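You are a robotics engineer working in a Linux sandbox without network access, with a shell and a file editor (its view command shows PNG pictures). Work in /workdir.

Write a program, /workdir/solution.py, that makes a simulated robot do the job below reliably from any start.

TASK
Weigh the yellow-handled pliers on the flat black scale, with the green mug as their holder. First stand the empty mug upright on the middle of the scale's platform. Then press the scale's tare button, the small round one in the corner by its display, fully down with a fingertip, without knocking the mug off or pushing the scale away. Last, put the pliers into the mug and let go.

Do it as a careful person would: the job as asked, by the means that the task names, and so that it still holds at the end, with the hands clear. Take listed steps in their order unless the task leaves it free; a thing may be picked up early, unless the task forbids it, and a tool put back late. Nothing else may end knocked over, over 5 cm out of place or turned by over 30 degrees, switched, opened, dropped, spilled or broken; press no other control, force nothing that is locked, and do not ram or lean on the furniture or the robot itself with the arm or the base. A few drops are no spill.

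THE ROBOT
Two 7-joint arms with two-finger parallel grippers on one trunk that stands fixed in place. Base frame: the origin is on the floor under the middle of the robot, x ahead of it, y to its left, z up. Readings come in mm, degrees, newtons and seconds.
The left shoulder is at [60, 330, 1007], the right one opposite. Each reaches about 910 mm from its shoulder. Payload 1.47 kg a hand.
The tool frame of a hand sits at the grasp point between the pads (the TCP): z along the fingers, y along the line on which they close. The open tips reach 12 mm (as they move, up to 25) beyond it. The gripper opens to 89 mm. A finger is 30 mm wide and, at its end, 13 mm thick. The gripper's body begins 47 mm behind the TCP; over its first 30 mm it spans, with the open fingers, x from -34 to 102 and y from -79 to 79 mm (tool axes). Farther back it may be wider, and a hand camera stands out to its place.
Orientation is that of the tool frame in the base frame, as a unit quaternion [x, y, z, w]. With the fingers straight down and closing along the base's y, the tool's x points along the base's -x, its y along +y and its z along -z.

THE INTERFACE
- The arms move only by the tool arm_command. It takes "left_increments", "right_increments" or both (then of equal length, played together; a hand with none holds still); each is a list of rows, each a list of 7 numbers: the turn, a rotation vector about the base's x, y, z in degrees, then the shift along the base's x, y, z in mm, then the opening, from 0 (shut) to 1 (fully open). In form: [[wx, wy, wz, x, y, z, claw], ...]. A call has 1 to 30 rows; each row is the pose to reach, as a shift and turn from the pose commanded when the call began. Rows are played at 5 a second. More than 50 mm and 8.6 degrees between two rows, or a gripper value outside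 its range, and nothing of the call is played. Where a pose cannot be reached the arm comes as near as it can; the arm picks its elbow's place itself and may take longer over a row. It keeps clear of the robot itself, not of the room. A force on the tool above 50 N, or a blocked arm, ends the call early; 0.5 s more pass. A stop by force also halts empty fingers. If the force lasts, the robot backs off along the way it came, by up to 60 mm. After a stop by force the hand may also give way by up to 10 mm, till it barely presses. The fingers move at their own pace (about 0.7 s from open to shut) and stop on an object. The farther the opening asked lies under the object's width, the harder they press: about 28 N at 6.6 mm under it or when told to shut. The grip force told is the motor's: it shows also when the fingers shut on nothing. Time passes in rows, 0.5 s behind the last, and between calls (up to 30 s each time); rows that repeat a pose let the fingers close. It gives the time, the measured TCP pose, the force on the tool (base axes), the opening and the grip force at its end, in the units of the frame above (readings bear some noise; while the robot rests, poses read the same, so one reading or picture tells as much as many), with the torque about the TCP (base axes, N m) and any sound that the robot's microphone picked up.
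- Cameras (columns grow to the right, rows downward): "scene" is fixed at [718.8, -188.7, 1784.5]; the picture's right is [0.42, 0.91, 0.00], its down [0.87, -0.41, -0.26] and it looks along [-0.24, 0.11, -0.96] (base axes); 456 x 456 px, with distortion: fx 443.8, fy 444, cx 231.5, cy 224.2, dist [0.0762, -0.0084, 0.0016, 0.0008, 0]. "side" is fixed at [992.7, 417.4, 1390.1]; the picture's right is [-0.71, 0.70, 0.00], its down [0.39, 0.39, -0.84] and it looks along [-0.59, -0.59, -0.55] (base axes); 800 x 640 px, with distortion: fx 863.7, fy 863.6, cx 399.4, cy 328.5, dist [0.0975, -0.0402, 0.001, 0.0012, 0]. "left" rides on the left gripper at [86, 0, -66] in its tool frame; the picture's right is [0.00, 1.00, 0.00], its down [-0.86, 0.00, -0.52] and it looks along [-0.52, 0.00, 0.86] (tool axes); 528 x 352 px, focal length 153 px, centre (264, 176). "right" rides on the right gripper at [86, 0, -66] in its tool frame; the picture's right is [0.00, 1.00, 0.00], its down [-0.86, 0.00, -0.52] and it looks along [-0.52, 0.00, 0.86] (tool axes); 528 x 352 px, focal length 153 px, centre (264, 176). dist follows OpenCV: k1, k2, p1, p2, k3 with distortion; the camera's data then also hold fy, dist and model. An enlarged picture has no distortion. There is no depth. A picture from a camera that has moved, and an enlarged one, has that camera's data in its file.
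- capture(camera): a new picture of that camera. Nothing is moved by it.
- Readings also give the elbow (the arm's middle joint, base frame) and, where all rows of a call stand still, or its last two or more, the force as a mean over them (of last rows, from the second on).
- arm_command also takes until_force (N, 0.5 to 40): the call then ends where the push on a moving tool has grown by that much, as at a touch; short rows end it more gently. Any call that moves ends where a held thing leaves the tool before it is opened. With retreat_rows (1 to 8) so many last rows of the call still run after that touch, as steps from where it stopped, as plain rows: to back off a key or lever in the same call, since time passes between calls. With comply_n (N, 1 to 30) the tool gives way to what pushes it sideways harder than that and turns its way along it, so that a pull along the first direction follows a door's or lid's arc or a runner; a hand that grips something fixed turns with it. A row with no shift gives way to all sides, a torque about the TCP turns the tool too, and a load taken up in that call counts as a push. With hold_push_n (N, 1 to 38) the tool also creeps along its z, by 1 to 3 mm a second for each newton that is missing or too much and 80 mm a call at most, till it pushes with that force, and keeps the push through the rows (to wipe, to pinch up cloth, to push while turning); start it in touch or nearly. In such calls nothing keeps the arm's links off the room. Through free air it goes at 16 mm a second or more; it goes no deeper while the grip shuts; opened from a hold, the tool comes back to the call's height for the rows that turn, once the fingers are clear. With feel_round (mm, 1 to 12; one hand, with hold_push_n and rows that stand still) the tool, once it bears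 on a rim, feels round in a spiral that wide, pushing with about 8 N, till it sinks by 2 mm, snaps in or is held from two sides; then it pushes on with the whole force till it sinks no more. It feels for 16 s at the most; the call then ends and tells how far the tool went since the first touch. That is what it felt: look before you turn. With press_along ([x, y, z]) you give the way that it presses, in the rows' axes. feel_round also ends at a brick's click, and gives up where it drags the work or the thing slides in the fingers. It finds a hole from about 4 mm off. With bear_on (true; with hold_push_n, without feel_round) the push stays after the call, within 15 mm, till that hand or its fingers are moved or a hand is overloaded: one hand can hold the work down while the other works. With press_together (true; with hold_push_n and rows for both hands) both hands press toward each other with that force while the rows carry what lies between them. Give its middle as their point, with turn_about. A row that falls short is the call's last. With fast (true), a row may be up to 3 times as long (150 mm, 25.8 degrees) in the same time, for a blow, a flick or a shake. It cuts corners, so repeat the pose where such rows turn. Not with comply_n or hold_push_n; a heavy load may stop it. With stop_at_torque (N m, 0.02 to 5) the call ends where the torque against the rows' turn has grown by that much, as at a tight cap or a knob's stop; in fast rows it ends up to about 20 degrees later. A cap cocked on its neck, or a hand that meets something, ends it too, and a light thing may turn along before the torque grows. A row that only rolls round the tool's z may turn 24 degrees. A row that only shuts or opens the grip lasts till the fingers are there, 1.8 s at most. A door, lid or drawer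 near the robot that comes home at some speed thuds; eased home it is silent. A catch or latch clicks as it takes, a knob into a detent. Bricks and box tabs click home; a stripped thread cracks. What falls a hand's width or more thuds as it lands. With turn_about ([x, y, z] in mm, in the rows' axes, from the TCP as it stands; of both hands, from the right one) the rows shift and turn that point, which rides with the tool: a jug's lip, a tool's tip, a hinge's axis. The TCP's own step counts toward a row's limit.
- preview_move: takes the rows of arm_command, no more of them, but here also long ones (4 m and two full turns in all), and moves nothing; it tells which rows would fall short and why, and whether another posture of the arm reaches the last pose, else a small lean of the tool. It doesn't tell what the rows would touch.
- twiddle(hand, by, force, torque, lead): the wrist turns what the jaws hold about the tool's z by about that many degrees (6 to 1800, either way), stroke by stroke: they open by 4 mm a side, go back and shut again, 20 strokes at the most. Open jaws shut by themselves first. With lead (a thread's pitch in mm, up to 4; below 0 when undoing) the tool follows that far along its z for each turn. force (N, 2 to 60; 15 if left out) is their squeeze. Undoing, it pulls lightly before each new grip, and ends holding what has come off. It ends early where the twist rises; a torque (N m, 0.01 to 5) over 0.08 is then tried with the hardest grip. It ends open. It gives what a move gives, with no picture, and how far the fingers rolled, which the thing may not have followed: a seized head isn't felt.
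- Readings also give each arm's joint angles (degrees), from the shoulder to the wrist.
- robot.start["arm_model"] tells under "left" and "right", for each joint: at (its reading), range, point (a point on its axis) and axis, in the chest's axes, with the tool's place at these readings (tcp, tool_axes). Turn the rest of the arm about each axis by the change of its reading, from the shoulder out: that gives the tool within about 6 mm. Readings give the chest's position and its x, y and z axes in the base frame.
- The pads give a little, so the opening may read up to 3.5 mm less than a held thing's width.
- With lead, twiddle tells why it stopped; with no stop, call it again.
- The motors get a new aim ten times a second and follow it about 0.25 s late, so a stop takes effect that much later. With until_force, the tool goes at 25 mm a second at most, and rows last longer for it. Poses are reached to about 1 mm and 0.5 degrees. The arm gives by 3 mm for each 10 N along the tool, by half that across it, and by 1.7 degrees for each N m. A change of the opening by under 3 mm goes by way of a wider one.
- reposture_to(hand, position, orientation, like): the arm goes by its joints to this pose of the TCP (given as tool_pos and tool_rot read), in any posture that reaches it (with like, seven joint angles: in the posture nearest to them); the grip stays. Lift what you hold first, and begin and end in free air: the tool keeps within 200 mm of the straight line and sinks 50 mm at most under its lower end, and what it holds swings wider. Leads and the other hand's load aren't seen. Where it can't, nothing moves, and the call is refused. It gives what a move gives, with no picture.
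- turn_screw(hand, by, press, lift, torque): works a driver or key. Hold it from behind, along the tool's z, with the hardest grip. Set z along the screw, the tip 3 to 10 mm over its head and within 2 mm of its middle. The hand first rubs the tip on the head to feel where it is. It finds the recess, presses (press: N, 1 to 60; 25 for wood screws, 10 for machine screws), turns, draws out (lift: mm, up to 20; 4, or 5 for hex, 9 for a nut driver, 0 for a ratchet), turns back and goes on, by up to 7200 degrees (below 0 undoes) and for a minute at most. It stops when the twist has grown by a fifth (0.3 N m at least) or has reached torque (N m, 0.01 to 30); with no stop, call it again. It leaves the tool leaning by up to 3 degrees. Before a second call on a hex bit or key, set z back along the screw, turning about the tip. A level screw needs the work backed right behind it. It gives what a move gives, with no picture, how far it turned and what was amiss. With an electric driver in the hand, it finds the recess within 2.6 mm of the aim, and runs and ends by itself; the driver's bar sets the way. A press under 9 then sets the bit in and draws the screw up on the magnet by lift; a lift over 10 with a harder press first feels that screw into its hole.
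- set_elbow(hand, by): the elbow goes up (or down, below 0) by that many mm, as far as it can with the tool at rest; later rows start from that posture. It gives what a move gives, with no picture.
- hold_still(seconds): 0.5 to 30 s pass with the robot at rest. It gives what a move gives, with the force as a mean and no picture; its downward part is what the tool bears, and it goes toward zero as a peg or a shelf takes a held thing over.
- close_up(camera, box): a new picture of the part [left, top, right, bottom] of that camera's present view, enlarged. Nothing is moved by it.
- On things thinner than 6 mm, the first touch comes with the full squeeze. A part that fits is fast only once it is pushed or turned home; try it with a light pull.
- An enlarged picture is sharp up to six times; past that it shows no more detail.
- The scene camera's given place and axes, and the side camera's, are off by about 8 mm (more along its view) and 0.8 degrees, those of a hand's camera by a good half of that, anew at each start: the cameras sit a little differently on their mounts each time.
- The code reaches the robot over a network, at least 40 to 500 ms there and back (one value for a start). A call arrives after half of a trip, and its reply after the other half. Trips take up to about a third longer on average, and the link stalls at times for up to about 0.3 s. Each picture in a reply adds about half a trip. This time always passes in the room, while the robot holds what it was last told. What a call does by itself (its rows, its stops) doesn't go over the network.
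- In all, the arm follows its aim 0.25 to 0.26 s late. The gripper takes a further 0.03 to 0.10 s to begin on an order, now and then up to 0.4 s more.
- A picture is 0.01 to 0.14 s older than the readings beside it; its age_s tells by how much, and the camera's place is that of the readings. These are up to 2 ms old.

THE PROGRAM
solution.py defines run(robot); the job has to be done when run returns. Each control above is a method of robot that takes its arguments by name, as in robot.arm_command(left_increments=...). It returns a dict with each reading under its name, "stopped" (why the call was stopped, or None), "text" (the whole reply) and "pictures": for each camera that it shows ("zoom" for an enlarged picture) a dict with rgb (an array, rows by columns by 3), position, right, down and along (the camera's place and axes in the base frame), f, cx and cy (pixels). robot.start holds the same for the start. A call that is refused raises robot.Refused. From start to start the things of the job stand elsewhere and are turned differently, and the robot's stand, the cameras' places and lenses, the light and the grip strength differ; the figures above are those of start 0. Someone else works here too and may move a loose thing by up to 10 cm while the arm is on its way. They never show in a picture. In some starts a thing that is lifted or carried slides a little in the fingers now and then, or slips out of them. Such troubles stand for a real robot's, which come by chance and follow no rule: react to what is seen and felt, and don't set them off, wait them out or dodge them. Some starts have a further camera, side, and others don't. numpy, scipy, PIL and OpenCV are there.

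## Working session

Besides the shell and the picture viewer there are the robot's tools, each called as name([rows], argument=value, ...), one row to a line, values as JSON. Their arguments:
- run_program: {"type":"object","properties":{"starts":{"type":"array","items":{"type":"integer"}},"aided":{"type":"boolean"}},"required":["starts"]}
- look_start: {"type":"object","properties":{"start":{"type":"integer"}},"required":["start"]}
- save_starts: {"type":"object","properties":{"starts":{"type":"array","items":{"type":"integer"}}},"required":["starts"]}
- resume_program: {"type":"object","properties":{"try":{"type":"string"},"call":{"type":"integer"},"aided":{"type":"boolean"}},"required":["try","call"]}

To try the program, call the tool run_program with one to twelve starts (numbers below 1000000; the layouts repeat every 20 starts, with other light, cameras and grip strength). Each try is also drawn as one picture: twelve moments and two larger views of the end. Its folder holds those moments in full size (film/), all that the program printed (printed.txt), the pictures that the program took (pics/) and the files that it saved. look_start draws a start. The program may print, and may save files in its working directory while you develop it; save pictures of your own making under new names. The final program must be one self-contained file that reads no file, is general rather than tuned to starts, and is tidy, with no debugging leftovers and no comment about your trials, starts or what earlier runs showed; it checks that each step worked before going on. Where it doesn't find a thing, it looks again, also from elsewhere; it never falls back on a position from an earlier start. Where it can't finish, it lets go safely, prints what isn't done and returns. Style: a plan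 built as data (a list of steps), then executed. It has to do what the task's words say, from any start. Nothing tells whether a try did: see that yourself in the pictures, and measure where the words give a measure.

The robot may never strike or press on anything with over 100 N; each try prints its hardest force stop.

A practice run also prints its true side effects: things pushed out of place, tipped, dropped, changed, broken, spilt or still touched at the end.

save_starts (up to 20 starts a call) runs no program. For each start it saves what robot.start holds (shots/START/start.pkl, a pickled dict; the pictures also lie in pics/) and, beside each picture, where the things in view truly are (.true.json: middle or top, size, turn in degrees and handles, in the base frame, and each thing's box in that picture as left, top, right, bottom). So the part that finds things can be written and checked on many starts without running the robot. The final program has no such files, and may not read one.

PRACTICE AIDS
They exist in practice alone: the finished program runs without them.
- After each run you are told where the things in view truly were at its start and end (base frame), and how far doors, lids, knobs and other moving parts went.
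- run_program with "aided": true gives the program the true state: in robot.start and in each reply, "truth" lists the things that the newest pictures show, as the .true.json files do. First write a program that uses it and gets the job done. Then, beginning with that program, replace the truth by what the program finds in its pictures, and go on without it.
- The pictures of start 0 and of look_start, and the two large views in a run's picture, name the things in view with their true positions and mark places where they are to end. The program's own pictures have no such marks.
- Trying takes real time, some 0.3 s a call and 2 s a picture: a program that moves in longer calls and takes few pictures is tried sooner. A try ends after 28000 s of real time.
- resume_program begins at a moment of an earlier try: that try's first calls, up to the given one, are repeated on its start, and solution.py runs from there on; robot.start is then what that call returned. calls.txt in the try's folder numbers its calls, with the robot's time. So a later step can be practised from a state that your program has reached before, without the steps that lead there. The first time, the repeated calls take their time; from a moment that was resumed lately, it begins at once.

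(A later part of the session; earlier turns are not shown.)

View /workdir/dev/t.png

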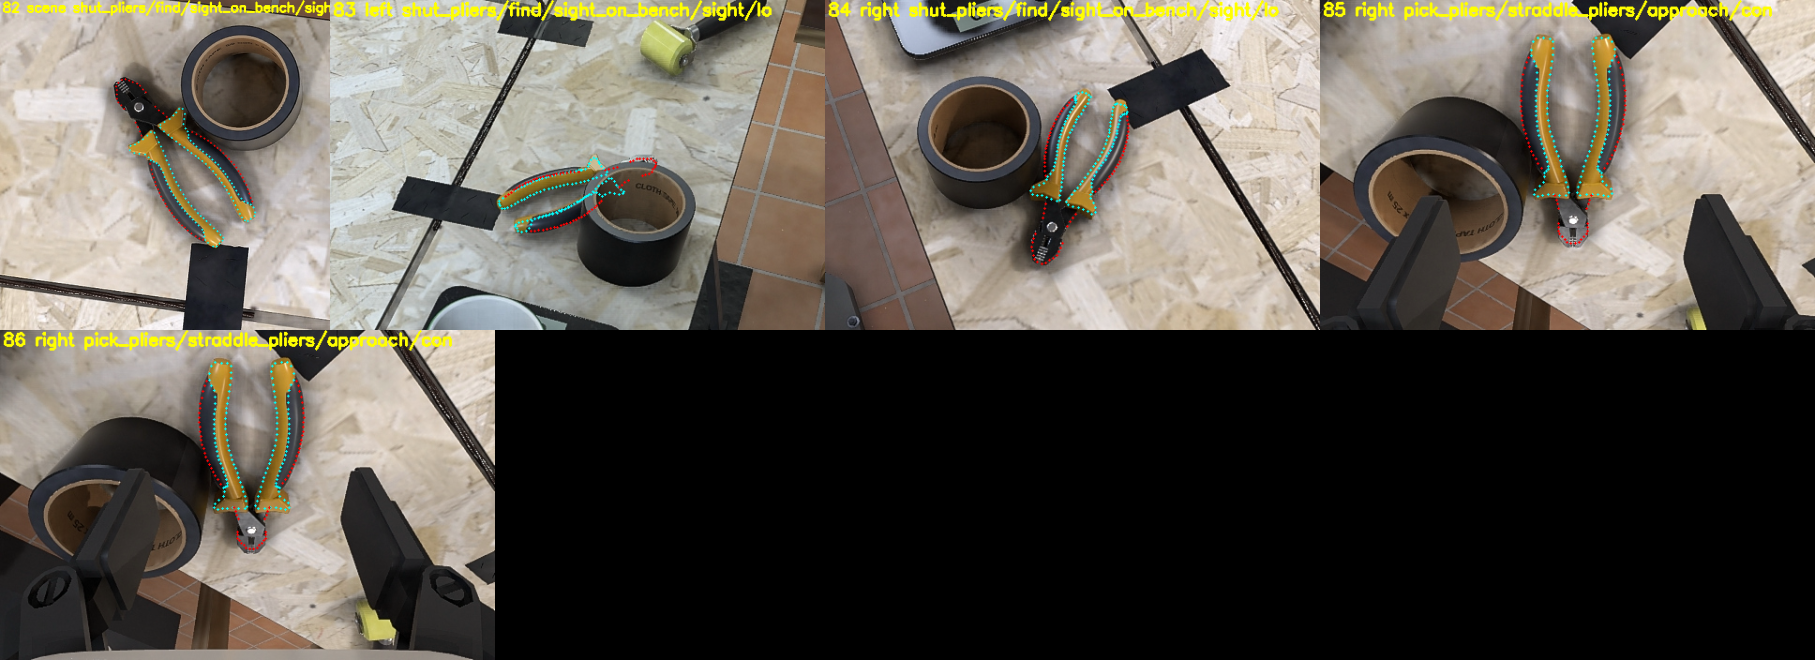

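```bash
cd /workdir; cat build.sh; wc -l src/*.py; cat src/a_head.py src/b_view.py
```

```text
#!/bin/sh
cd /workdir; cat src/[a-z]_*.py > solution.py
[ -n "$1" ] && cat dev/hook.py >> solution.py
[ "$1" = sab ] && cat dev/sab.py >> solution.py
python3 -m py_compile solution.py && wc -l solution.py
   57 src/a_head.py
  123 src/b_view.py
  312 src/c_shapes.py
  169 src/d_robot.py
  137 src/e_plan.py
  370 src/f_job.py
 1168 total
"""Weigh the pliers: mug onto the scale, press tare, pliers into the mug.

Lengths are in mm, angles in degrees and forces in N, in the robot's base frame.
"""
import itertools
from contextlib import suppress
from dataclasses import dataclass, replace
from functools import cached_property

import cv2
import numpy as np
from scipy.optimize import least_squares
from scipy.spatial.transform import Rotation


class Trouble(Exception):
    """An attempt at a step went wrong; the step may be tried again."""


# ---------------------------------------------------------------- geometry

UP = np.array([0.0, 0.0, 1.0])


def sin(angle):
    return np.sin(np.radians(angle))


def cos(angle):
    return np.cos(np.radians(angle))


def heading(angle):
    """The level unit vector (or vectors) at this bearing."""
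    return np.stack([cos(angle), sin(angle), np.zeros(np.shape(angle))], -1)


def bearing(vector):
    return np.degrees(np.arctan2(vector[1], vector[0]))


def wrap(angle, about=0.0):
    """The same direction, within half a turn of `about`."""
    return (angle - about + 180) % 360 - 180 + about


def level_distance(a, b):
    return np.hypot(a[0] - b[0], a[1] - b[1])


def unit(vectors):
    return vectors / (np.linalg.norm(vectors, axis=-1, keepdims=True) + 1e-9)


def turn(rotation_vector):
    return Rotation.from_rotvec(rotation_vector, degrees=True).as_matrix()


# ---------------------------------------------------------------- pictures

LIGHT, GREEN, ORANGE = range(3)


class View:
    """A picture and its camera, corrected by the mount's error (shift and turn in its own axes)."""

    def __init__(self, camera, picture, error):
        self.camera = camera
        self.rgb = picture["rgb"]
        self.given_eye = np.array(picture["position"], float)
        self.given_axes = Rotation.from_matrix(
            np.column_stack([picture[axis] for axis in ("right", "down", "along")])).as_matrix()
        self.focal = np.array([picture["f"], picture.get("fy", picture["f"])])
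        self.middle = np.array([picture["cx"], picture["cy"]]) - 0.5
        self.distortion = picture.get("dist", np.zeros(5))
        self.size = np.array(self.rgb.shape[1::-1])
        self.correct(error)

    def correct(self, error):
        self.eye = self.given_eye + self.given_axes @ error[:3]
        self.axes = self.given_axes @ turn(error[3:])

    @cached_property
    def channels(self):
        """LIGHT, GREEN and ORANGE as logarithms: their steps don't depend on exposure or colour cast."""
        r, g, b = cv2.split(np.log(cv2.GaussianBlur(self.rgb.astype(np.float32), (0, 0), 0.6) + 15))
        return cv2.merge([(r + g + b) / 3, g - 0.75 * r - 0.25 * b, r - b])

    @cached_property
    def usual(self):
        """The channels of the picture's brighter half: the bench, as a rule."""
        pixels = self.channels[::4, ::4].reshape(-1, 3)
        return np.median(pixels[pixels[:, LIGHT] >= np.median(pixels[:, LIGHT])], axis=0)

    def project(self, points):
        local = (points - self.eye) @ self.axes
        x, y = (np.clip(local[..., i] / np.maximum(local[..., 2], 1e-3), -9, 9) for i in (0, 1))
        k1, k2, p1, p2, k3 = self.distortion
        r2 = np.minimum(x * x + y * y, 1)
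        gain = 1 + r2 * (k1 + r2 * (k2 + r2 * k3))
        bent = [x * gain + 2 * p1 * x * y + p2 * (r2 + 2 * x * x),
                y * gain + 2 * p2 * x * y + p1 * (r2 + 2 * y * y)]
        return np.stack(bent, -1) * self.focal + self.middle

    def contains(self, pixels):
        return ((pixels >= 0) & (pixels <= self.size - 1)).all(-1)

    def sample(self, points):
        """The channels at a two-dimensional array of points, and which of them are in the picture."""
        pixels = self.project(points).astype(np.float32)
        values = cv2.remap(self.channels, pixels, None, cv2.INTER_LINEAR, borderMode=cv2.BORDER_REPLICATE)
        return values, self.contains(pixels)


def level_grid(centre, reach, step):
    """Points on the level plane through `centre`; columns run along x, rows along y."""
    x, y = np.meshgrid(*[np.arange(-reach, reach + step / 2, step)] * 2)
    return centre + np.stack([x, y, np.zeros_like(x)], -1)


def texture_features(view, centre, reach):
    """SIFT features of the view rectified to a level plane: rays (camera axes), angles, descriptors."""
    step = reach / 250
    grid = level_grid(centre, reach, step)
    values, inside = view.sample(grid)
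    light = values[..., LIGHT]
    detail = np.clip(128 + 600 * (light - cv2.GaussianBlur(light, (0, 0), 9)), 0, 255).astype(np.uint8)
    mask = cv2.erode(inside.astype(np.uint8), np.ones((13, 13)))
    keys, descriptors = cv2.SIFT_create(2500, contrastThreshold=0.02).detectAndCompute(detail, mask)
    points = grid[0, 0] + step * np.array([(*key.pt, 0) for key in keys]).reshape(-1, 3)
    return (points - view.eye) @ view.axes, np.array([key.angle for key in keys]), descriptors


def match_texture(views, centre, reach):
    """For each pair of views, the rays that show the same spots: (view, rays, view, rays)."""
    features = [(view, *texture_features(view, centre, reach)) for view in views]
    features = [entry for entry in features if len(entry[1]) > 10]
    pairs = []
    for (a, rays_a, angle_a, code_a), (b, rays_b, angle_b, code_b) in itertools.combinations(features, 2):
        same = [(best.queryIdx, best.trainIdx) for best, second in cv2.BFMatcher().knnMatch(code_a, code_b, 2)
                if best.distance < 0.8 * second.distance
                and abs(wrap(angle_a[best.queryIdx] - angle_b[best.trainIdx])) < 20]
        if len(same) >= 10:
            i, j = np.array(same[::1 + len(same) // 120]).T
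            pairs.append((a, rays_a[i], b, rays_b[j]))
    return pairs


def mismatch(pairs, height):
    """How far apart matched rays meet the level plane at this height."""
    def spots(view, rays):
        ways = rays @ view.axes.T
        return view.eye[:2] + ways[:, :2] * (height - view.eye[2]) / ways[:, 2:]

    return np.vstack([spots(a, rays_a) - spots(b, rays_b) for a, rays_a, b, rays_b in pairs])


def commonest_height(pairs, heights):
    """The height at which most of the matched texture lies."""
    return max(heights, key=lambda height: np.exp(-(mismatch(pairs, height) ** 2).sum(1) / 20 ** 2).sum())


def adjust_cameras(pairs, height):
    """The mounts' errors and the bench's height that make the views agree, and the misfit that is left."""
    spread = {"left": [5] * 3 + [0.5] * 3, "right": [5] * 3 + [0.5] * 3, "scene": [8] * 3 + [0.8] * 3}
    views = {view for pair in pairs for view in pair[::2]}

    def errors(guess):
        return dict(zip(spread, guess[1:].reshape(-1, 6) * list(spread.values())))

    def residuals(guess):
        for view in views:
            view.correct(errors(guess)[view.camera])
        return np.r_[mismatch(pairs, guess[0]).ravel(), guess[1:]]

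    guess = np.r_[height, np.zeros(6 * len(spread))]
    for tolerance in (8, 2.5, 0.7):
        guess = least_squares(residuals, guess, loss="cauchy", f_scale=tolerance, max_nfev=25).x
    return errors(guess), guess[0], np.median(np.abs(residuals(guess)))
```

```bash
cd /workdir; cat src/c_shapes.py
```

```text
# ---------------------------------------------------------------- the things' shapes
#
# A shape gives its edges as an eye (in the thing's own frame) sees them: rows of point, direction and
# channel. Looking from the eye along an edge's direction, the channel is higher on the left.
# It lies within `size` of its `middle` and counts as seen when a share of `enough` of its edges shows.
# It rests on its `feet`, or on one of them where it `leans` on something (by these angles about its y).

def polyline(corners, channel, spacing=3.0):
    rows = []
    for a, b in zip(np.array(corners[:-1], float), np.array(corners[1:], float)):
        count = max(1, round(np.linalg.norm(b - a) / spacing))
        rows += [[*(a + (b - a) * (i + 0.5) / count), *unit(b - a), channel] for i in range(count)]
    return np.array(rows)


def ring(radius, height, channel, count=60):
    """A level circle, anticlockwise from above."""
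    angles = np.arange(count) * 360 / count
    return np.column_stack([radius * heading(angles) + height * UP, heading(angles + 90), [channel] * count])


def backwards(edges):
    return edges * [1, 1, 1, -1, -1, -1, 1]


def prism_outline(top, bottom, eye):
    """Where the two anticlockwise rims of a prism form its outline, with the prism on the left."""
    parts = []
    for rim, end_seen, way in ((top, eye[2] > top[0, 2], 1), (bottom, eye[2] < bottom[0, 2], -1)):
        wall_seen = (np.cross(rim[:, 3:6], UP) * (eye - rim[:, :3])).sum(1) > 0
        part = rim[wall_seen != end_seen]
        parts.append(part if (way > 0) == end_seen else backwards(part))
    return np.vstack(parts)


class Mug:
    """Origin in the middle of the rim, z along the axis, x toward the handle."""

    name = "mug"
    RADIUS, HEIGHT, DEPTH = 39.6, 95.0, 87.0
    middle, size, enough = (0, 0, -HEIGHT / 2), 75, 0.18
    feet, leans = [(RADIUS, 0, -HEIGHT), (-RADIUS, 0, -HEIGHT)], (14, 26)
    yaw_step, gapes = 40, (0,)
    HANDLE = polyline([(41, 0, -14), (50, 0, -12), (61, 0, -14), (69, 0, -24), (71, 0, -38), (69, 0, -52),
                       (61, 0, -66), (50, 0, -76), (41, 0, -80)], GREEN, 5)
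    GLAZE = backwards(ring(37.7, 0, GREEN))
    RIMS = ring(RADIUS, -1, GREEN), ring(RADIUS - 1.5, 1 - HEIGHT, GREEN)

    def body_edges(self, eye):
        parts = [prism_outline(*self.RIMS, eye)] + [self.GLAZE] * int(eye[2] > 5)
        if np.hypot(*eye[:2]) > self.RADIUS:
            spread = np.degrees(np.arccos(self.RADIUS / np.hypot(*eye[:2])))
            slope = np.hypot(*eye[:2]) / np.linalg.norm(eye + self.HEIGHT / 2 * UP)
            for side in (1, -1):
                spot = self.RADIUS * heading(bearing(eye) + side * spread)
                parts.append(polyline([spot - 88 * UP, spot - 4 * UP][::side], GREEN, 4 / slope))
        return np.vstack(parts)

    def covers(self, points, eye):
        """Which points lie in line with the mug's body."""
        ways = unit(points - eye)
        samples = points[:, None] + np.arange(-150, 150, 3)[:, None] * ways[:, None]
        return ((np.hypot(samples[..., 0], samples[..., 1]) < self.RADIUS + 2)
                & (np.abs(samples[..., 2] + self.HEIGHT / 2) < self.HEIGHT / 2 + 2)).any(1)

    def edges(self, eye, gape=0.0):
        handle = np.vstack([self.HANDLE, backwards(self.HANDLE)])
        across = unit(np.cross(handle[:, 3:6], eye - handle[:, :3]))
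        handle[:, :3] += across * (5 + 2.3 * across[:, 1:2] ** 2)
        return np.vstack([self.body_edges(eye), handle[~self.covers(handle[:, :3], eye)]])


class Scale:
    """Origin in the middle of the top, y from the display toward the platform."""

    name = "scale"
    middle, size, enough = (0, 0, 0), 135, 0.3
    feet, leans = [(0, 0, -18)], ()
    yaw_step, gapes = 4, (0,)
    HALF_SIZE, CORNER = np.array([84.5, 109.5]), 20.0
    PLATFORM = np.array([0.0, 18.0, 0.0])
    BUTTON = np.array([55.0, -86.0, 3.0])
    DISPLAY, DISPLAY_HALF_SIZE = np.array([0.0, -86.0, 0.5]), np.array([30.0, 12.0, 0.0])

    def __init__(self):
        corners = [(1, 1), (-1, 1), (-1, -1), (1, -1), (1, 1)]
        outline = [np.r_[(self.HALF_SIZE - self.CORNER) * corner, 0] + self.CORNER * heading(90 * i + angle)
                   for i, corner in enumerate(corners) for angle in range(0, 91, 30)][:17]
        self.rims = [polyline([point - depth * UP for point in outline], LIGHT, 6) for depth in (2, 5)]
        self.display = polyline([self.DISPLAY + self.DISPLAY_HALF_SIZE * (*corner, 0) for corner in corners], LIGHT)

    def edges(self, eye, gape=0.0):
        return np.vstack([backwards(prism_outline(*self.rims, eye)), self.display])


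class Pliers:
    """Origin in the pivot, x toward the ends of the handles; `gape` is the angle by which they stand open.

    HOLDS are the places along x to carry them by, SQUEEZES those to shut them at, the best first.
    """

    name = "pliers"
    middle, size, enough = (50, 0, 0), 85, 0.3
    NOSE, GUARDS, END, HALF_THICKNESS = -30.0, 26.0, 133.0, 8.5
    feet, leans = [(NOSE, 0, -HALF_THICKNESS), (END, 0, -HALF_THICKNESS)], (-40, -25, -12, 12, 25, 40)
    yaw_step, gapes = 5, (0, 12, 25)
    HOLDS, SQUEEZES = (85, 73, 97, 62, 108), (22, 34, -20)
    HALF = np.vstack([
        polyline([(23, 2.5, 4), (36, 5, 2), (48, 8, 0), (60, 11.2, 0), (75, 14.5, 0), (88, 15.6, 0), (100, 15, 0),
                  (110, 13.3, 0), (126, 10.5, 0), (133, 10.5, 0), (133.5, 20.5, 0), (125, 23.5, 1),
                  (118, 19.5, 7), (110, 20, 7.5), (100, 21.5, 7.5), (90, 22, 7.5), (80, 21.5, 7.5), (70, 20, 7.5),
                  (60, 17.5, 7.5), (49, 16, 7), (41, 20, 2), (37, 18.5, 4), (27, 28, 4), (22, 27, 4),
                  (24, 16, 4), (23, 2.5, 4)], ORANGE, 4),
        polyline([(42, 20.5, 0), (50, 24.5, 0), (60, 28, 0), (70, 30.3, 0), (80, 31.7, 0), (90, 32, 0),
                  (100, 31.3, 0), (110, 29.3, 0), (118, 26.7, 0), (124, 24, 0)], LIGHT, 4),
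        polyline([(5, 10, 0), (22, 13.5, 0)], LIGHT, 4),
        polyline([(-6.5, -11.3, 0), (-18, -11.3, 0), (-30, -3.5, 0), (-30, 0, 0)], LIGHT, 4)])

    def edges(self, eye, gape=0.0):
        swing = turn(gape / 2 * UP).T
        half = np.column_stack([self.HALF[:, :3] @ swing, self.HALF[:, 3:6] @ swing, self.HALF[:, 6]])
        both = np.vstack([half, backwards(half * [1, -1, 1, 1, -1, 1, 1])])
        return both if eye[2] > 0 else both * [1, -1, -1, 1, -1, -1, 1]


MUG, SCALE, PLIERS = Mug(), Scale(), Pliers()


# ---------------------------------------------------------------- fitting shapes to pictures

CLEAR_STEP = np.array([0.35, 0.14, 0.3])
RESTING, FREE = np.array([1, 1, 0, 0, 0, 1, 1]), np.ones(7)


@dataclass
class Thing:
    """A shape at a pose; `support` is the share of its edges that the last pictures bore out."""

    shape: object
    origin: np.ndarray
    axes: np.ndarray
    gape: float = 0.0
    support: float = 0.0

    def point(self, local):
        return self.origin + np.asarray(local) @ self.axes.T

    def local(self, point):
        return (point - self.origin) @ self.axes

    @property
    def middle(self):
        return self.point(self.shape.middle)

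    @property
    def bottom(self):
        return self.point(self.shape.feet)[:, 2].min()

    @property
    def yaw(self):
        return bearing(self.axes[:, 0])

    @property
    def tilt(self):
        return np.degrees(np.arccos(np.clip(self.axes[2, 2], -1, 1)))

    def distance(self, other):
        """How far it lies from another pose of the same thing."""
        return max(np.linalg.norm(self.origin - other.origin), np.linalg.norm(self.middle - other.middle))

    def moved(self, step):
        """After a shift, a turn about the origin and a change of gape."""
        return Thing(self.shape, self.origin + step[:3], turn(step[3:6]) @ self.axes,
                     float(np.clip(self.gape + step[6], 0, 30)))

    def edges(self, view):
        """Points, the directions across the line of sight in which the channel falls, and the channels."""
        edges = self.shape.edges(self.local(view.eye), self.gape)
        points = self.point(edges[:, :3])
        return points, unit(np.cross(edges[:, 3:6] @ self.axes.T, view.eye - points)), edges[:, 6].astype(int)


def seek_edges(thing, view, reach):
    """For the thing's edges: how each answers to a step of the pose, how far off it shows, and how clearly."""
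    points, across, channel = thing.edges(view)
    pixel = np.linalg.norm(thing.origin - view.eye) / view.focal[0]
    width = max(2, round(1.1 * pixel / 0.3))
    offsets = np.arange(-round(reach / 0.3) - width, round(reach / 0.3) + width + 1) * 0.3
    values, inside = view.sample(points[:, None] + offsets[:, None] * across[:, None])
    rows = np.arange(len(points))
    profile = values[rows, :, channel] / CLEAR_STEP[channel, None]
    fall, offsets = profile[:, :-2 * width] - profile[:, 2 * width:], offsets[width:-width]
    fall[:, 1:-1] *= (fall[:, 1:-1] >= fall[:, :-2]) & (fall[:, 1:-1] >= fall[:, 2:])
    best = 1 + (np.minimum(fall, 2 + 0.1 * fall) * np.exp(-0.5 * (offsets / reach) ** 2))[:, 1:-1].argmax(1)
    swing = np.radians(np.cross(points - thing.origin, across))
    halves = np.where(rows < len(rows) / 2, 0.5, -0.5) * (thing.shape is PLIERS)
    response = np.column_stack([across, swing, halves * (swing @ thing.axes[:, 2]) * np.sign(thing.local(view.eye)[2])])
    return response, offsets[best], np.clip(2 * fall[rows, best] - 1, 0, 1) * inside.all(1)


def refine(thing, views, freedom=RESTING, reaches=(8, 6, 4, 3, 2.5, 2.5)):
    """Move the thing, within its freedom, until its edges lie on those in the pictures."""
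    for reach in reaches:
        response, offset, strength = zip(*[seek_edges(thing, view, reach) for view in views])
        counts = [len(part) for part in offset]
        response, offset, strength = np.vstack(response) * freedom, np.concatenate(offset), np.concatenate(strength)
        step = np.zeros(7)
        for tolerance in (reach, reach / 2, reach / 3, reach / 4):
            weighted = response.T * strength / (1 + ((offset - response @ step) / tolerance) ** 2) ** 2
            step = np.linalg.solve(weighted @ response + 0.05 * np.eye(7), weighted @ offset)
        thing = thing.moved(step)
    borne_out = np.split(strength * (np.abs(offset - response @ step) < 1.3), np.cumsum(counts)[:-1])
    thing.support = np.sqrt(np.mean([part.mean() ** 2 for part in borne_out]))
    return thing


def edge_field(view, grid):
    """On the grid: for each channel the direction in which it falls, of length near 1 at a clear edge."""
    values, inside = view.sample(grid)
    values = cv2.GaussianBlur(values, (0, 0), 0.9)
    fall = np.stack([-0.4 * cv2.Sobel(values, -1, 1, 0), -0.4 * cv2.Sobel(values, -1, 0, 1)], -1) / CLEAR_STEP[:, None]
    fall /= np.sqrt((fall ** 2).sum(-1, keepdims=True) + 0.5)
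    return (fall * inside[..., None, None]).astype(np.float32)


def search(guesses, view, reach, step):
    """Slide the guesses (all with one origin) over their level plane; the three best fits that lie apart."""
    centre, margin = guesses[0].origin, round(150 / step)
    grid = level_grid(centre, step * (round(reach / step) + margin), step)
    field = np.ascontiguousarray(np.moveaxis(edge_field(view, grid), (2, 3), (0, 1)))
    size = len(grid) - 2 * margin
    scores = np.zeros((len(guesses), size, size), np.float32)
    for guess, score in zip(guesses, scores):
        points, across, channel = (part[::round(step / 3)] for part in guess.edges(view))
        spots = view.eye + (points - view.eye) * (centre[2] - view.eye[2]) / (points[:, 2:] - view.eye[2])
        cells = np.rint((spots - centre)[:, :2] / step).astype(int) + margin
        weights = (unit(across[:, :2]) / len(points)).tolist()
        for (column, row), (x, y), c in zip(np.clip(cells, 0, 2 * margin), weights, channel):
            part = field[c, :, row:row + size, column:column + size]
            score += x * part[0] + y * part[1]
    fits = []
    for _ in range(3):
        index, row, column = np.unravel_index(scores.argmax(), scores.shape)
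        fits.append(replace(guesses[index], origin=grid[row + margin, column + margin], support=scores.max()))
        apart = round(reach / step / 6)
        scores[:, max(0, row - apart):row + apart + 1, max(0, column - apart):column + apart + 1] = -1
    return fits


def resting(shape, spot, yaw=0, lean=0, gape=0):
    """The shape resting on a level surface, with its origin over this spot."""
    axes = turn(yaw * UP) @ turn([0, lean, 0])
    return Thing(shape, spot - Thing(shape, np.zeros(3), axes).bottom * UP, axes, gape)


def resting_guesses(shape, spot, lean=0, coarseness=1):
    return [resting(shape, spot, yaw, lean, gape)
            for yaw in range(0, 360, shape.yaw_step * coarseness) for gape in shape.gapes[::coarseness]]


def turn_handle(mug, views):
    """The mug turned about its axis to where its handle shows."""
    def greenness(angle):
        turned, total = mug.moved(np.r_[0, 0, 0, angle * mug.axes[:, 2], 0]), 0
        for view in views:
            free = ~MUG.covers(MUG.HANDLE[:, :3], turned.local(view.eye))
            values, inside = view.sample(turned.point(MUG.HANDLE[None, :, :3]))
            green = values[0, :, GREEN] - view.usual[GREEN]
            total += (np.clip(green, 0, 0.35) - 0.1) @ (free & inside[0])
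        return total

    return mug.moved(np.r_[0, 0, 0, max(range(0, 360, 4), key=greenness) * mug.axes[:, 2], 0])


def find_resting(shape, views, spot, reach, lean=0):
    """The best fit of a shape that rests on a level surface, at this spot's height and within reach of it."""
    guesses, freedom = resting_guesses(shape, spot, lean), FREE if lean else RESTING
    fits = [refine(guess, views, freedom) for view in views for guess in search(guesses, view, reach, 3)]
    if shape is MUG:
        fits = [refine(turn_handle(fit, views), views, freedom, reaches=(4, 3, 2.5)) for fit in fits]
    return max(fits, key=lambda thing: thing.support)


def read_display(scale, view):
    """What the display shows: "zero" (one digit), "load" (three), or None where it can't be made out."""
    x, y = np.meshgrid(np.arange(-27, 27.5, 0.5), np.arange(-4, 8.5, 0.5))
    values, inside = view.sample(scale.point(SCALE.DISPLAY + np.stack([x, y, np.zeros_like(x)], -1)))
    ink = values[..., LIGHT] < np.percentile(values[..., LIGHT], 85) - 0.4
    left, figure, sign, right = (ink[(low < x) & (x < high)].mean()
                                 for low, high in ((-25, -18), (-15, -4), (4, 15), (18, 25)))
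    if inside.all() and 0.2 < figure < 0.85:
        if max(left, right) < 0.03 and 0.2 < sign < 0.85:
            return "zero"
        if 0.15 < min(left, right) and max(left, right) < 0.85:
            return "load"
    return None


def yellow_above(mug, views, radius, low, high):
    """The volume (cm3) in this part of the space over the mug's rim that looks yellow in two views or more."""
    points = np.vstack([level_grid(height * UP, radius, 3).reshape(1, -1, 3) for height in range(low, high, 3)])
    votes = 0
    for view in views:
        values, inside = view.sample(mug.point(points))
        votes = votes + (inside & (values[..., ORANGE] - view.usual[ORANGE] > 0.4))
    return ((votes >= 2) & (np.hypot(points[..., 0], points[..., 1]) < radius)).sum() * 0.3 ** 3


def handles_stick_out(mug, views):
    """Whether the pliers' handles come out of the mug's mouth and stand above it."""
    return min(yellow_above(mug, views, 33, -15, 3), yellow_above(mug, views, 85, 30, 75)) > 2
```

```bash
cd /workdir; cat src/d_robot.py src/e_plan.py
```

```text
# ---------------------------------------------------------------- the robot
#
# A pose is [x, y, z, yaw, pitch]. The fingers close along a level line, the hand's camera stands out
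# toward `yaw`, and `pitch` leans the fingers that way from straight down.

CAMERAS = ("scene", "left", "right")
FULL_GAP = 89.0


def tool_axes(yaw, pitch):
    x, z = heading(yaw) * cos(pitch) + UP * sin(pitch), heading(yaw) * sin(pitch) - UP * cos(pitch)
    return np.column_stack([x, heading(yaw - 90), z])


def shifted(pose, shift):
    return pose + np.r_[shift, 0, 0]


def at_height(pose, height):
    return shifted(pose, (height - pose[2]) * UP)


def backed(pose, distance):
    return shifted(pose, -distance * tool_axes(*pose[3:])[:, 2])


def fingertip(gap):
    """How far the fingers reach beyond the TCP at this gap."""
    return np.sqrt(55 ** 2 - (gap / 2 - 9) ** 2) - 30.5


class Arm:
    """One arm: `aim` is the pose last commanded, `trail` the way it has come since its fingers last moved."""

    WRIST_BEHIND, WRIST_ASIDE, SPAN = 247.0, 76.0, 649.0

    def __init__(self, rig, name):
        self.rig, self.name = rig, name
        self.side = 1 if name == "left" else -1
        start = rig.robot.start
        self.shoulder = start["chest position"] + np.dot(start["arm_model"][name]["point"][1], start["chest axes"])
        self.aim = np.r_[self.position, self.radial(self.position), 0]
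        self.aim = self.pose
        self.opening = 1.0
        self.trail = []

    def read(self, key):
        return self.rig.readings[f"{self.name}_{key}"]

    @property
    def position(self):
        return np.array(self.read("tool_pos"))

    @property
    def axes(self):
        return Rotation.from_quat(self.read("tool_rot")).as_matrix()

    @property
    def pose(self):
        pitch = np.degrees(np.arctan2(self.axes[2, 0], -self.axes[2, 2]))
        return np.r_[self.position, wrap(bearing(self.axes[:, 1]) + 90, self.aim[3]), pitch]

    def radial(self, point):
        return bearing(point[:2] - self.shoulder[:2])

    def slack(self, pose):
        """How far the pose lies within the ring that the arm works well in."""
        along = tool_axes(*pose[3:])[:, 2]
        wrist = pose[:3] - self.WRIST_BEHIND * along - self.shoulder
        stretch = np.hypot(wrist @ along, np.linalg.norm(np.cross(wrist, along)) - self.WRIST_ASIDE)
        return min(self.SPAN - stretch, np.hypot(*wrist[:2]) - 200)

    def is_at(self, pose, tolerance=6.0):
        return np.linalg.norm(self.position - pose[:3]) < tolerance and np.abs(self.pose - pose)[3:].max() < 3

    def command(self, rows, **options):
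        return self.rig.call("arm_command", **{f"{self.name}_increments": rows}, **options)

    def swing(self, pose):
        """Go through free air: by the joints into the elbow-up posture, or else straight."""
        radial = self.radial(pose)
        with suppress(Trouble):
            self.rig.call("reposture_to", hand=self.name, position=pose[:3].tolist(),
                          orientation=Rotation.from_matrix(tool_axes(*pose[3:])).as_quat().tolist(),
                          like=[-self.side * radial, 30, 0, 90, 0, 60 - pose[4], self.side * (pose[3] - radial)])
            self.aim = pose
        if not self.is_at(pose):
            self.aim = self.pose
            self.go(pose)

    def move(self, pose, pace=30.0, guard=None):
        """Go straight there at `pace` mm a row, or until the push has grown by `guard`; False if stopped."""
        self.trail.append(self.aim)
        way = pose - self.aim
        count = 1 + int(max(np.linalg.norm(way[:3]) / pace, np.hypot(*way[3:]) / 6))
        for part in np.array_split(np.linspace(self.aim, pose, count + 1)[1:], 1 + count // 29):
            back = tool_axes(*self.aim[3:]).T
            rows = [[*Rotation.from_matrix(tool_axes(*aim[3:]) @ back).as_rotvec(degrees=True),
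                     *(aim - self.aim)[:3], self.opening] for aim in [*part, part[-1]]]
            reply = self.command(rows, **({"until_force": guard} if guard else {}))
            self.aim = part[-1]
            if reply["stopped"] or not self.is_at(self.aim):
                self.aim = self.pose
                break
        return not reply["stopped"]

    def go(self, pose, pace=30.0, guard=None):
        """Move there, making up for what the arm stays behind its aim; it mustn't meet anything."""
        for tolerance in (2.5, 6):
            if not self.move(pose, pace, guard):
                raise Trouble(f"the {self.name} arm stopped: {self.rig.readings['stopped']}")
            if self.is_at(pose, tolerance):
                return
            self.aim = self.pose
        raise Trouble(f"the {self.name} arm fell short")

    def grip(self, gap):
        self.opening = gap / FULL_GAP
        self.command([[0, 0, 0, 0, 0, 0, self.opening]] * 2)
        self.trail = []

    def push(self):
        """The mean upward force on the tool."""
        self.rig.call("hold_still", seconds=1)
        return self.read("mean force")[2]

    @property
    def is_gripping(self):
        return self.read("finger_gap") > self.opening * FULL_GAP + 3 and self.read("finger_force") > 8


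class Rig:
    """The robot with its arms, its newest readings and the errors of its cameras' mounts."""

    def __init__(self, robot):
        self.robot = robot
        self.readings = dict(robot.start)
        self.arms = {name: Arm(self, name) for name in ("left", "right")}
        self.errors = {camera: np.zeros(6) for camera in CAMERAS}
        self.first_views = {camera: View(camera, robot.start["pictures"][camera], np.zeros(6)) for camera in CAMERAS}
        self.first_frames = {name: (arm.position, arm.axes) for name, arm in self.arms.items()}

    def call(self, control, **arguments):
        try:
            reply = getattr(self.robot, control)(**arguments)
        except self.robot.Refused as refusal:
            raise Trouble(f"{control} was refused: {refusal}") from refusal
        self.readings.update(reply)
        return reply

    def other(self, arm):
        return self.arms["left" if arm.name == "right" else "right"]

    def look(self, camera, centre, radius):
        """A new picture, enlarged to what lies within `radius` of `centre`."""
        lens = self.first_views[camera]
        if camera in self.arms:
            position, axes = self.first_frames[camera]
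            centre = position + axes @ ((centre - self.arms[camera].position) @ self.arms[camera].axes)
        across = unit(np.cross(centre - lens.eye, lens.axes.T[:2]))
        corners = np.clip(lens.project(centre + radius * np.vstack([across, -across])), 0, lens.size)
        steps = np.gcd(*lens.size)
        step = lens.size // steps
        size = step * int(np.clip(np.ceil(np.ptp(corners, axis=0) / step).max(), np.ceil(steps / 6), steps))
        corner = np.clip((corners.min(0) + corners.max(0) - size) // 2, 0, lens.size - size).astype(int)
        reply = self.call("close_up", camera=camera, box=[*corner.tolist(), *(corner + size).tolist()])
        return View(camera, reply["pictures"]["zoom"], self.errors[camera])


# ---------------------------------------------------------------- choosing how to hold things

FINGER_BOX = np.array([[-15, 37, -47], [15, 79, 16]])
PALM_BOX = np.array([[-34, 0, -200], [102, 90, -47]])
UPRIGHT_PITCH = 78.0


def clearance(points, pose, *boxes):
    """The least distance from the points to these parts of the hand."""
    local = (points - pose[:3]) @ tool_axes(*pose[3:])
    local[:, 1] = np.abs(local[:, 1])
    return min(np.linalg.norm(local - np.clip(local, *box), axis=1).min() for box in boxes)


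def in_hand(thing, pose):
    """The thing's pose in the tool's frame."""
    axes = tool_axes(*pose[3:])
    return replace(thing, origin=(thing.origin - pose[:3]) @ axes, axes=axes.T @ thing.axes)


def carried(held, pose):
    """Where a held thing is with the hand at this pose."""
    axes = tool_axes(*pose[3:])
    return replace(held, origin=pose[:3] + axes @ held.origin, axes=axes @ held.axes)


def bringing(held, point, target, yaw, pitch):
    """The pose that brings this point of a held thing to the target."""
    return np.r_[target - tool_axes(yaw, pitch) @ held.point(point), yaw, pitch]


def best_of(options, what):
    options = list(options)
    if not options:
        raise Trouble(f"the arms have no way to {what}")
    return max(options, key=lambda option: option[0])[1:]


def mug_grasps(arms, mug):
    """Rated ways to hold the mug across its body, clear of its handle: (rating, arm, pose)."""
    rim, handle = mug.point(MUG.RIMS[0][::3, :3]), mug.point(MUG.HANDLE[:, :3])
    for arm, swing in itertools.product(arms, range(-90, 91, 5)):
        yaw = arm.radial(mug.origin) + swing
        if abs(heading(yaw + 90) @ mug.axes[:, 2]) > sin(10):
            continue
        for pitch, depth, short in itertools.product(range(0, 65, 5), (8, 13, 18, 24), (0, 4)):
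            pose = np.r_[mug.point((0, 0, -depth)) - short * heading(yaw), yaw, pitch]
            slack = arm.slack(pose)
            if slack > 3 and clearance(rim, pose, PALM_BOX) > 5:
                room = clearance(handle, pose, FINGER_BOX, PALM_BOX) - 7
                if room > 3:
                    yield (min(room, 15) + 0.4 * min(slack, 40) + 0.6 * min(depth, 20) - 0.4 * short
                           - 0.05 * pitch - 0.03 * abs(swing)), arm, pose


def mug_placings(arm, held, scale):
    """Rated poses that stand the held mug on the platform, its handle away from the button: (rating, pose)."""
    platform = scale.point(SCALE.PLATFORM)
    pitch = np.degrees(np.arctan2(held.axes[0, 2], -held.axes[2, 2]))
    for swing in range(-80, 81, 5):
        pose = bringing(held, (0, 0, -MUG.HEIGHT), platform, arm.radial(platform) + swing, pitch)
        apart = abs(wrap(carried(held, pose).yaw - bearing(scale.point(SCALE.BUTTON) - platform)))
        if apart > 50 and arm.slack(pose) > 5:
            yield 0.5 * min(arm.slack(pose), 40) - 0.1 * abs(swing) - 0.05 * abs(pose[3] - arm.aim[3]), pose


def over_button(arm, scale, mug, height):
    """The pose with the shut fingertips this far over the button, the hand's camera away from the mug."""
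    button = scale.point(SCALE.BUTTON)
    return np.r_[button + (fingertip(0) + height) * UP, wrap(bearing(button - mug.origin), arm.radial(button)), 0]


def pressing_arms(arms, scale, mug):
    """The arms, rated by how easily they reach the button: (rating, arm)."""
    for arm in arms:
        pose = over_button(arm, scale, mug, 110)
        yield min(arm.slack(pose), 100) - 0.1 * abs(pose[3] - arm.radial(pose)), arm


def over_mug(held, mug, yaw):
    """The pose that holds the pliers nose down over the mug's mouth."""
    lean = np.degrees(np.arctan2(held.axes[2, 0], held.axes[0, 0]))
    return bringing(held, (PLIERS.GUARDS, 0, 0), mug.origin + 88 * UP, yaw, UPRIGHT_PITCH + lean)


def insertions(arm, mug):
    """Rated yaws from which this arm can hold the pliers upright over the mug: (rating, yaw)."""
    for swing in range(-90, 91, 10):
        pose = np.r_[mug.origin + 90 * UP, arm.radial(mug.origin) + swing, UPRIGHT_PITCH]
        if arm.slack(pose) > 10:
            yield 0.3 * min(arm.slack(pose), 80) - 0.3 * abs(swing), pose[3]


def clutter(view, points):
    """The share of these points at which the picture doesn't look like the plain surface."""
    values, inside = view.sample(points[None])
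    return ((np.abs(values[0] - view.usual) > [0.9, 0.25, 0.4]).any(1) & inside[0]).mean()


def pliers_width(gape, along):
    """The pliers' width where fingers at this distance from the pivot meet them."""
    outline = PLIERS.edges(UP, gape)
    return 2 * outline[np.abs(outline[:, 0] - along) < 15, 1].max()


def pliers_grasps(arms, pliers, places, mug, view):
    """Rated ways to grip the pliers across, camera toward the handles' ends: (rating, arm, pose, gap)."""
    obstacle = mug.point(np.vstack([MUG.RIMS[0][:, :3], MUG.RIMS[1][:, :3], MUG.HANDLE[:, :3]]))
    for arm, along, lean in itertools.product(arms, places, (0, 15, -15, -30)):
        width = pliers_width(pliers.gape, along)
        gap = min(width + 14, FULL_GAP)
        height = fingertip(pliers_width(0, along) - 4) * cos(lean) + 15 * abs(sin(lean)) + 3 - PLIERS.HALF_THICKNESS
        pitch = lean + np.degrees(np.arcsin(pliers.axes[2, 0]))
        pose = np.r_[pliers.point((along - height * np.tan(np.radians(lean)), 0, height)),
                     wrap(pliers.yaw, arm.radial(pliers.origin)), pitch]
        slack = min(arm.slack(pose), arm.slack(backed(pose, 110)))
        ratings = [rating for rating, _ in insertions(arm, mug)]
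        room = clearance(obstacle, pose, FINGER_BOX, PALM_BOX)
        if ratings and slack > 3 and room > 10 and gap > width + 6 and pitch > -35:
            footprints = pliers.point([(along + x, side * (gap / 2 + y), 0) for x in range(-18, 19, 4)
                                       for y in range(2, 23, 4) for side in (1, -1)])
            yield (max(ratings) + 0.3 * min(slack, 40) - 3 * places.index(along) - 0.5 * abs(lean)
                   - 100 * clutter(view, footprints)), arm, pose, gap


def turning_places(arm, mug):
    """Rated poses beside the mug, well in from the bench's near edge, to turn the pliers upright at.

    The hand faces away from its shoulder there, so that the wrist only has to bend.
    """
    for radius, aside in itertools.product((230, 280, 330, 400), range(-40, 41, 10)):
        spot = mug.origin + radius * heading(bearing(arm.position - mug.origin) + aside)
        pose = np.r_[spot[:2], arm.aim[2], arm.radial(spot), arm.aim[4]]
        if arm.slack(pose) > 10:
            yield np.hypot(*spot[:2]) - 0.7 * radius, pose
```

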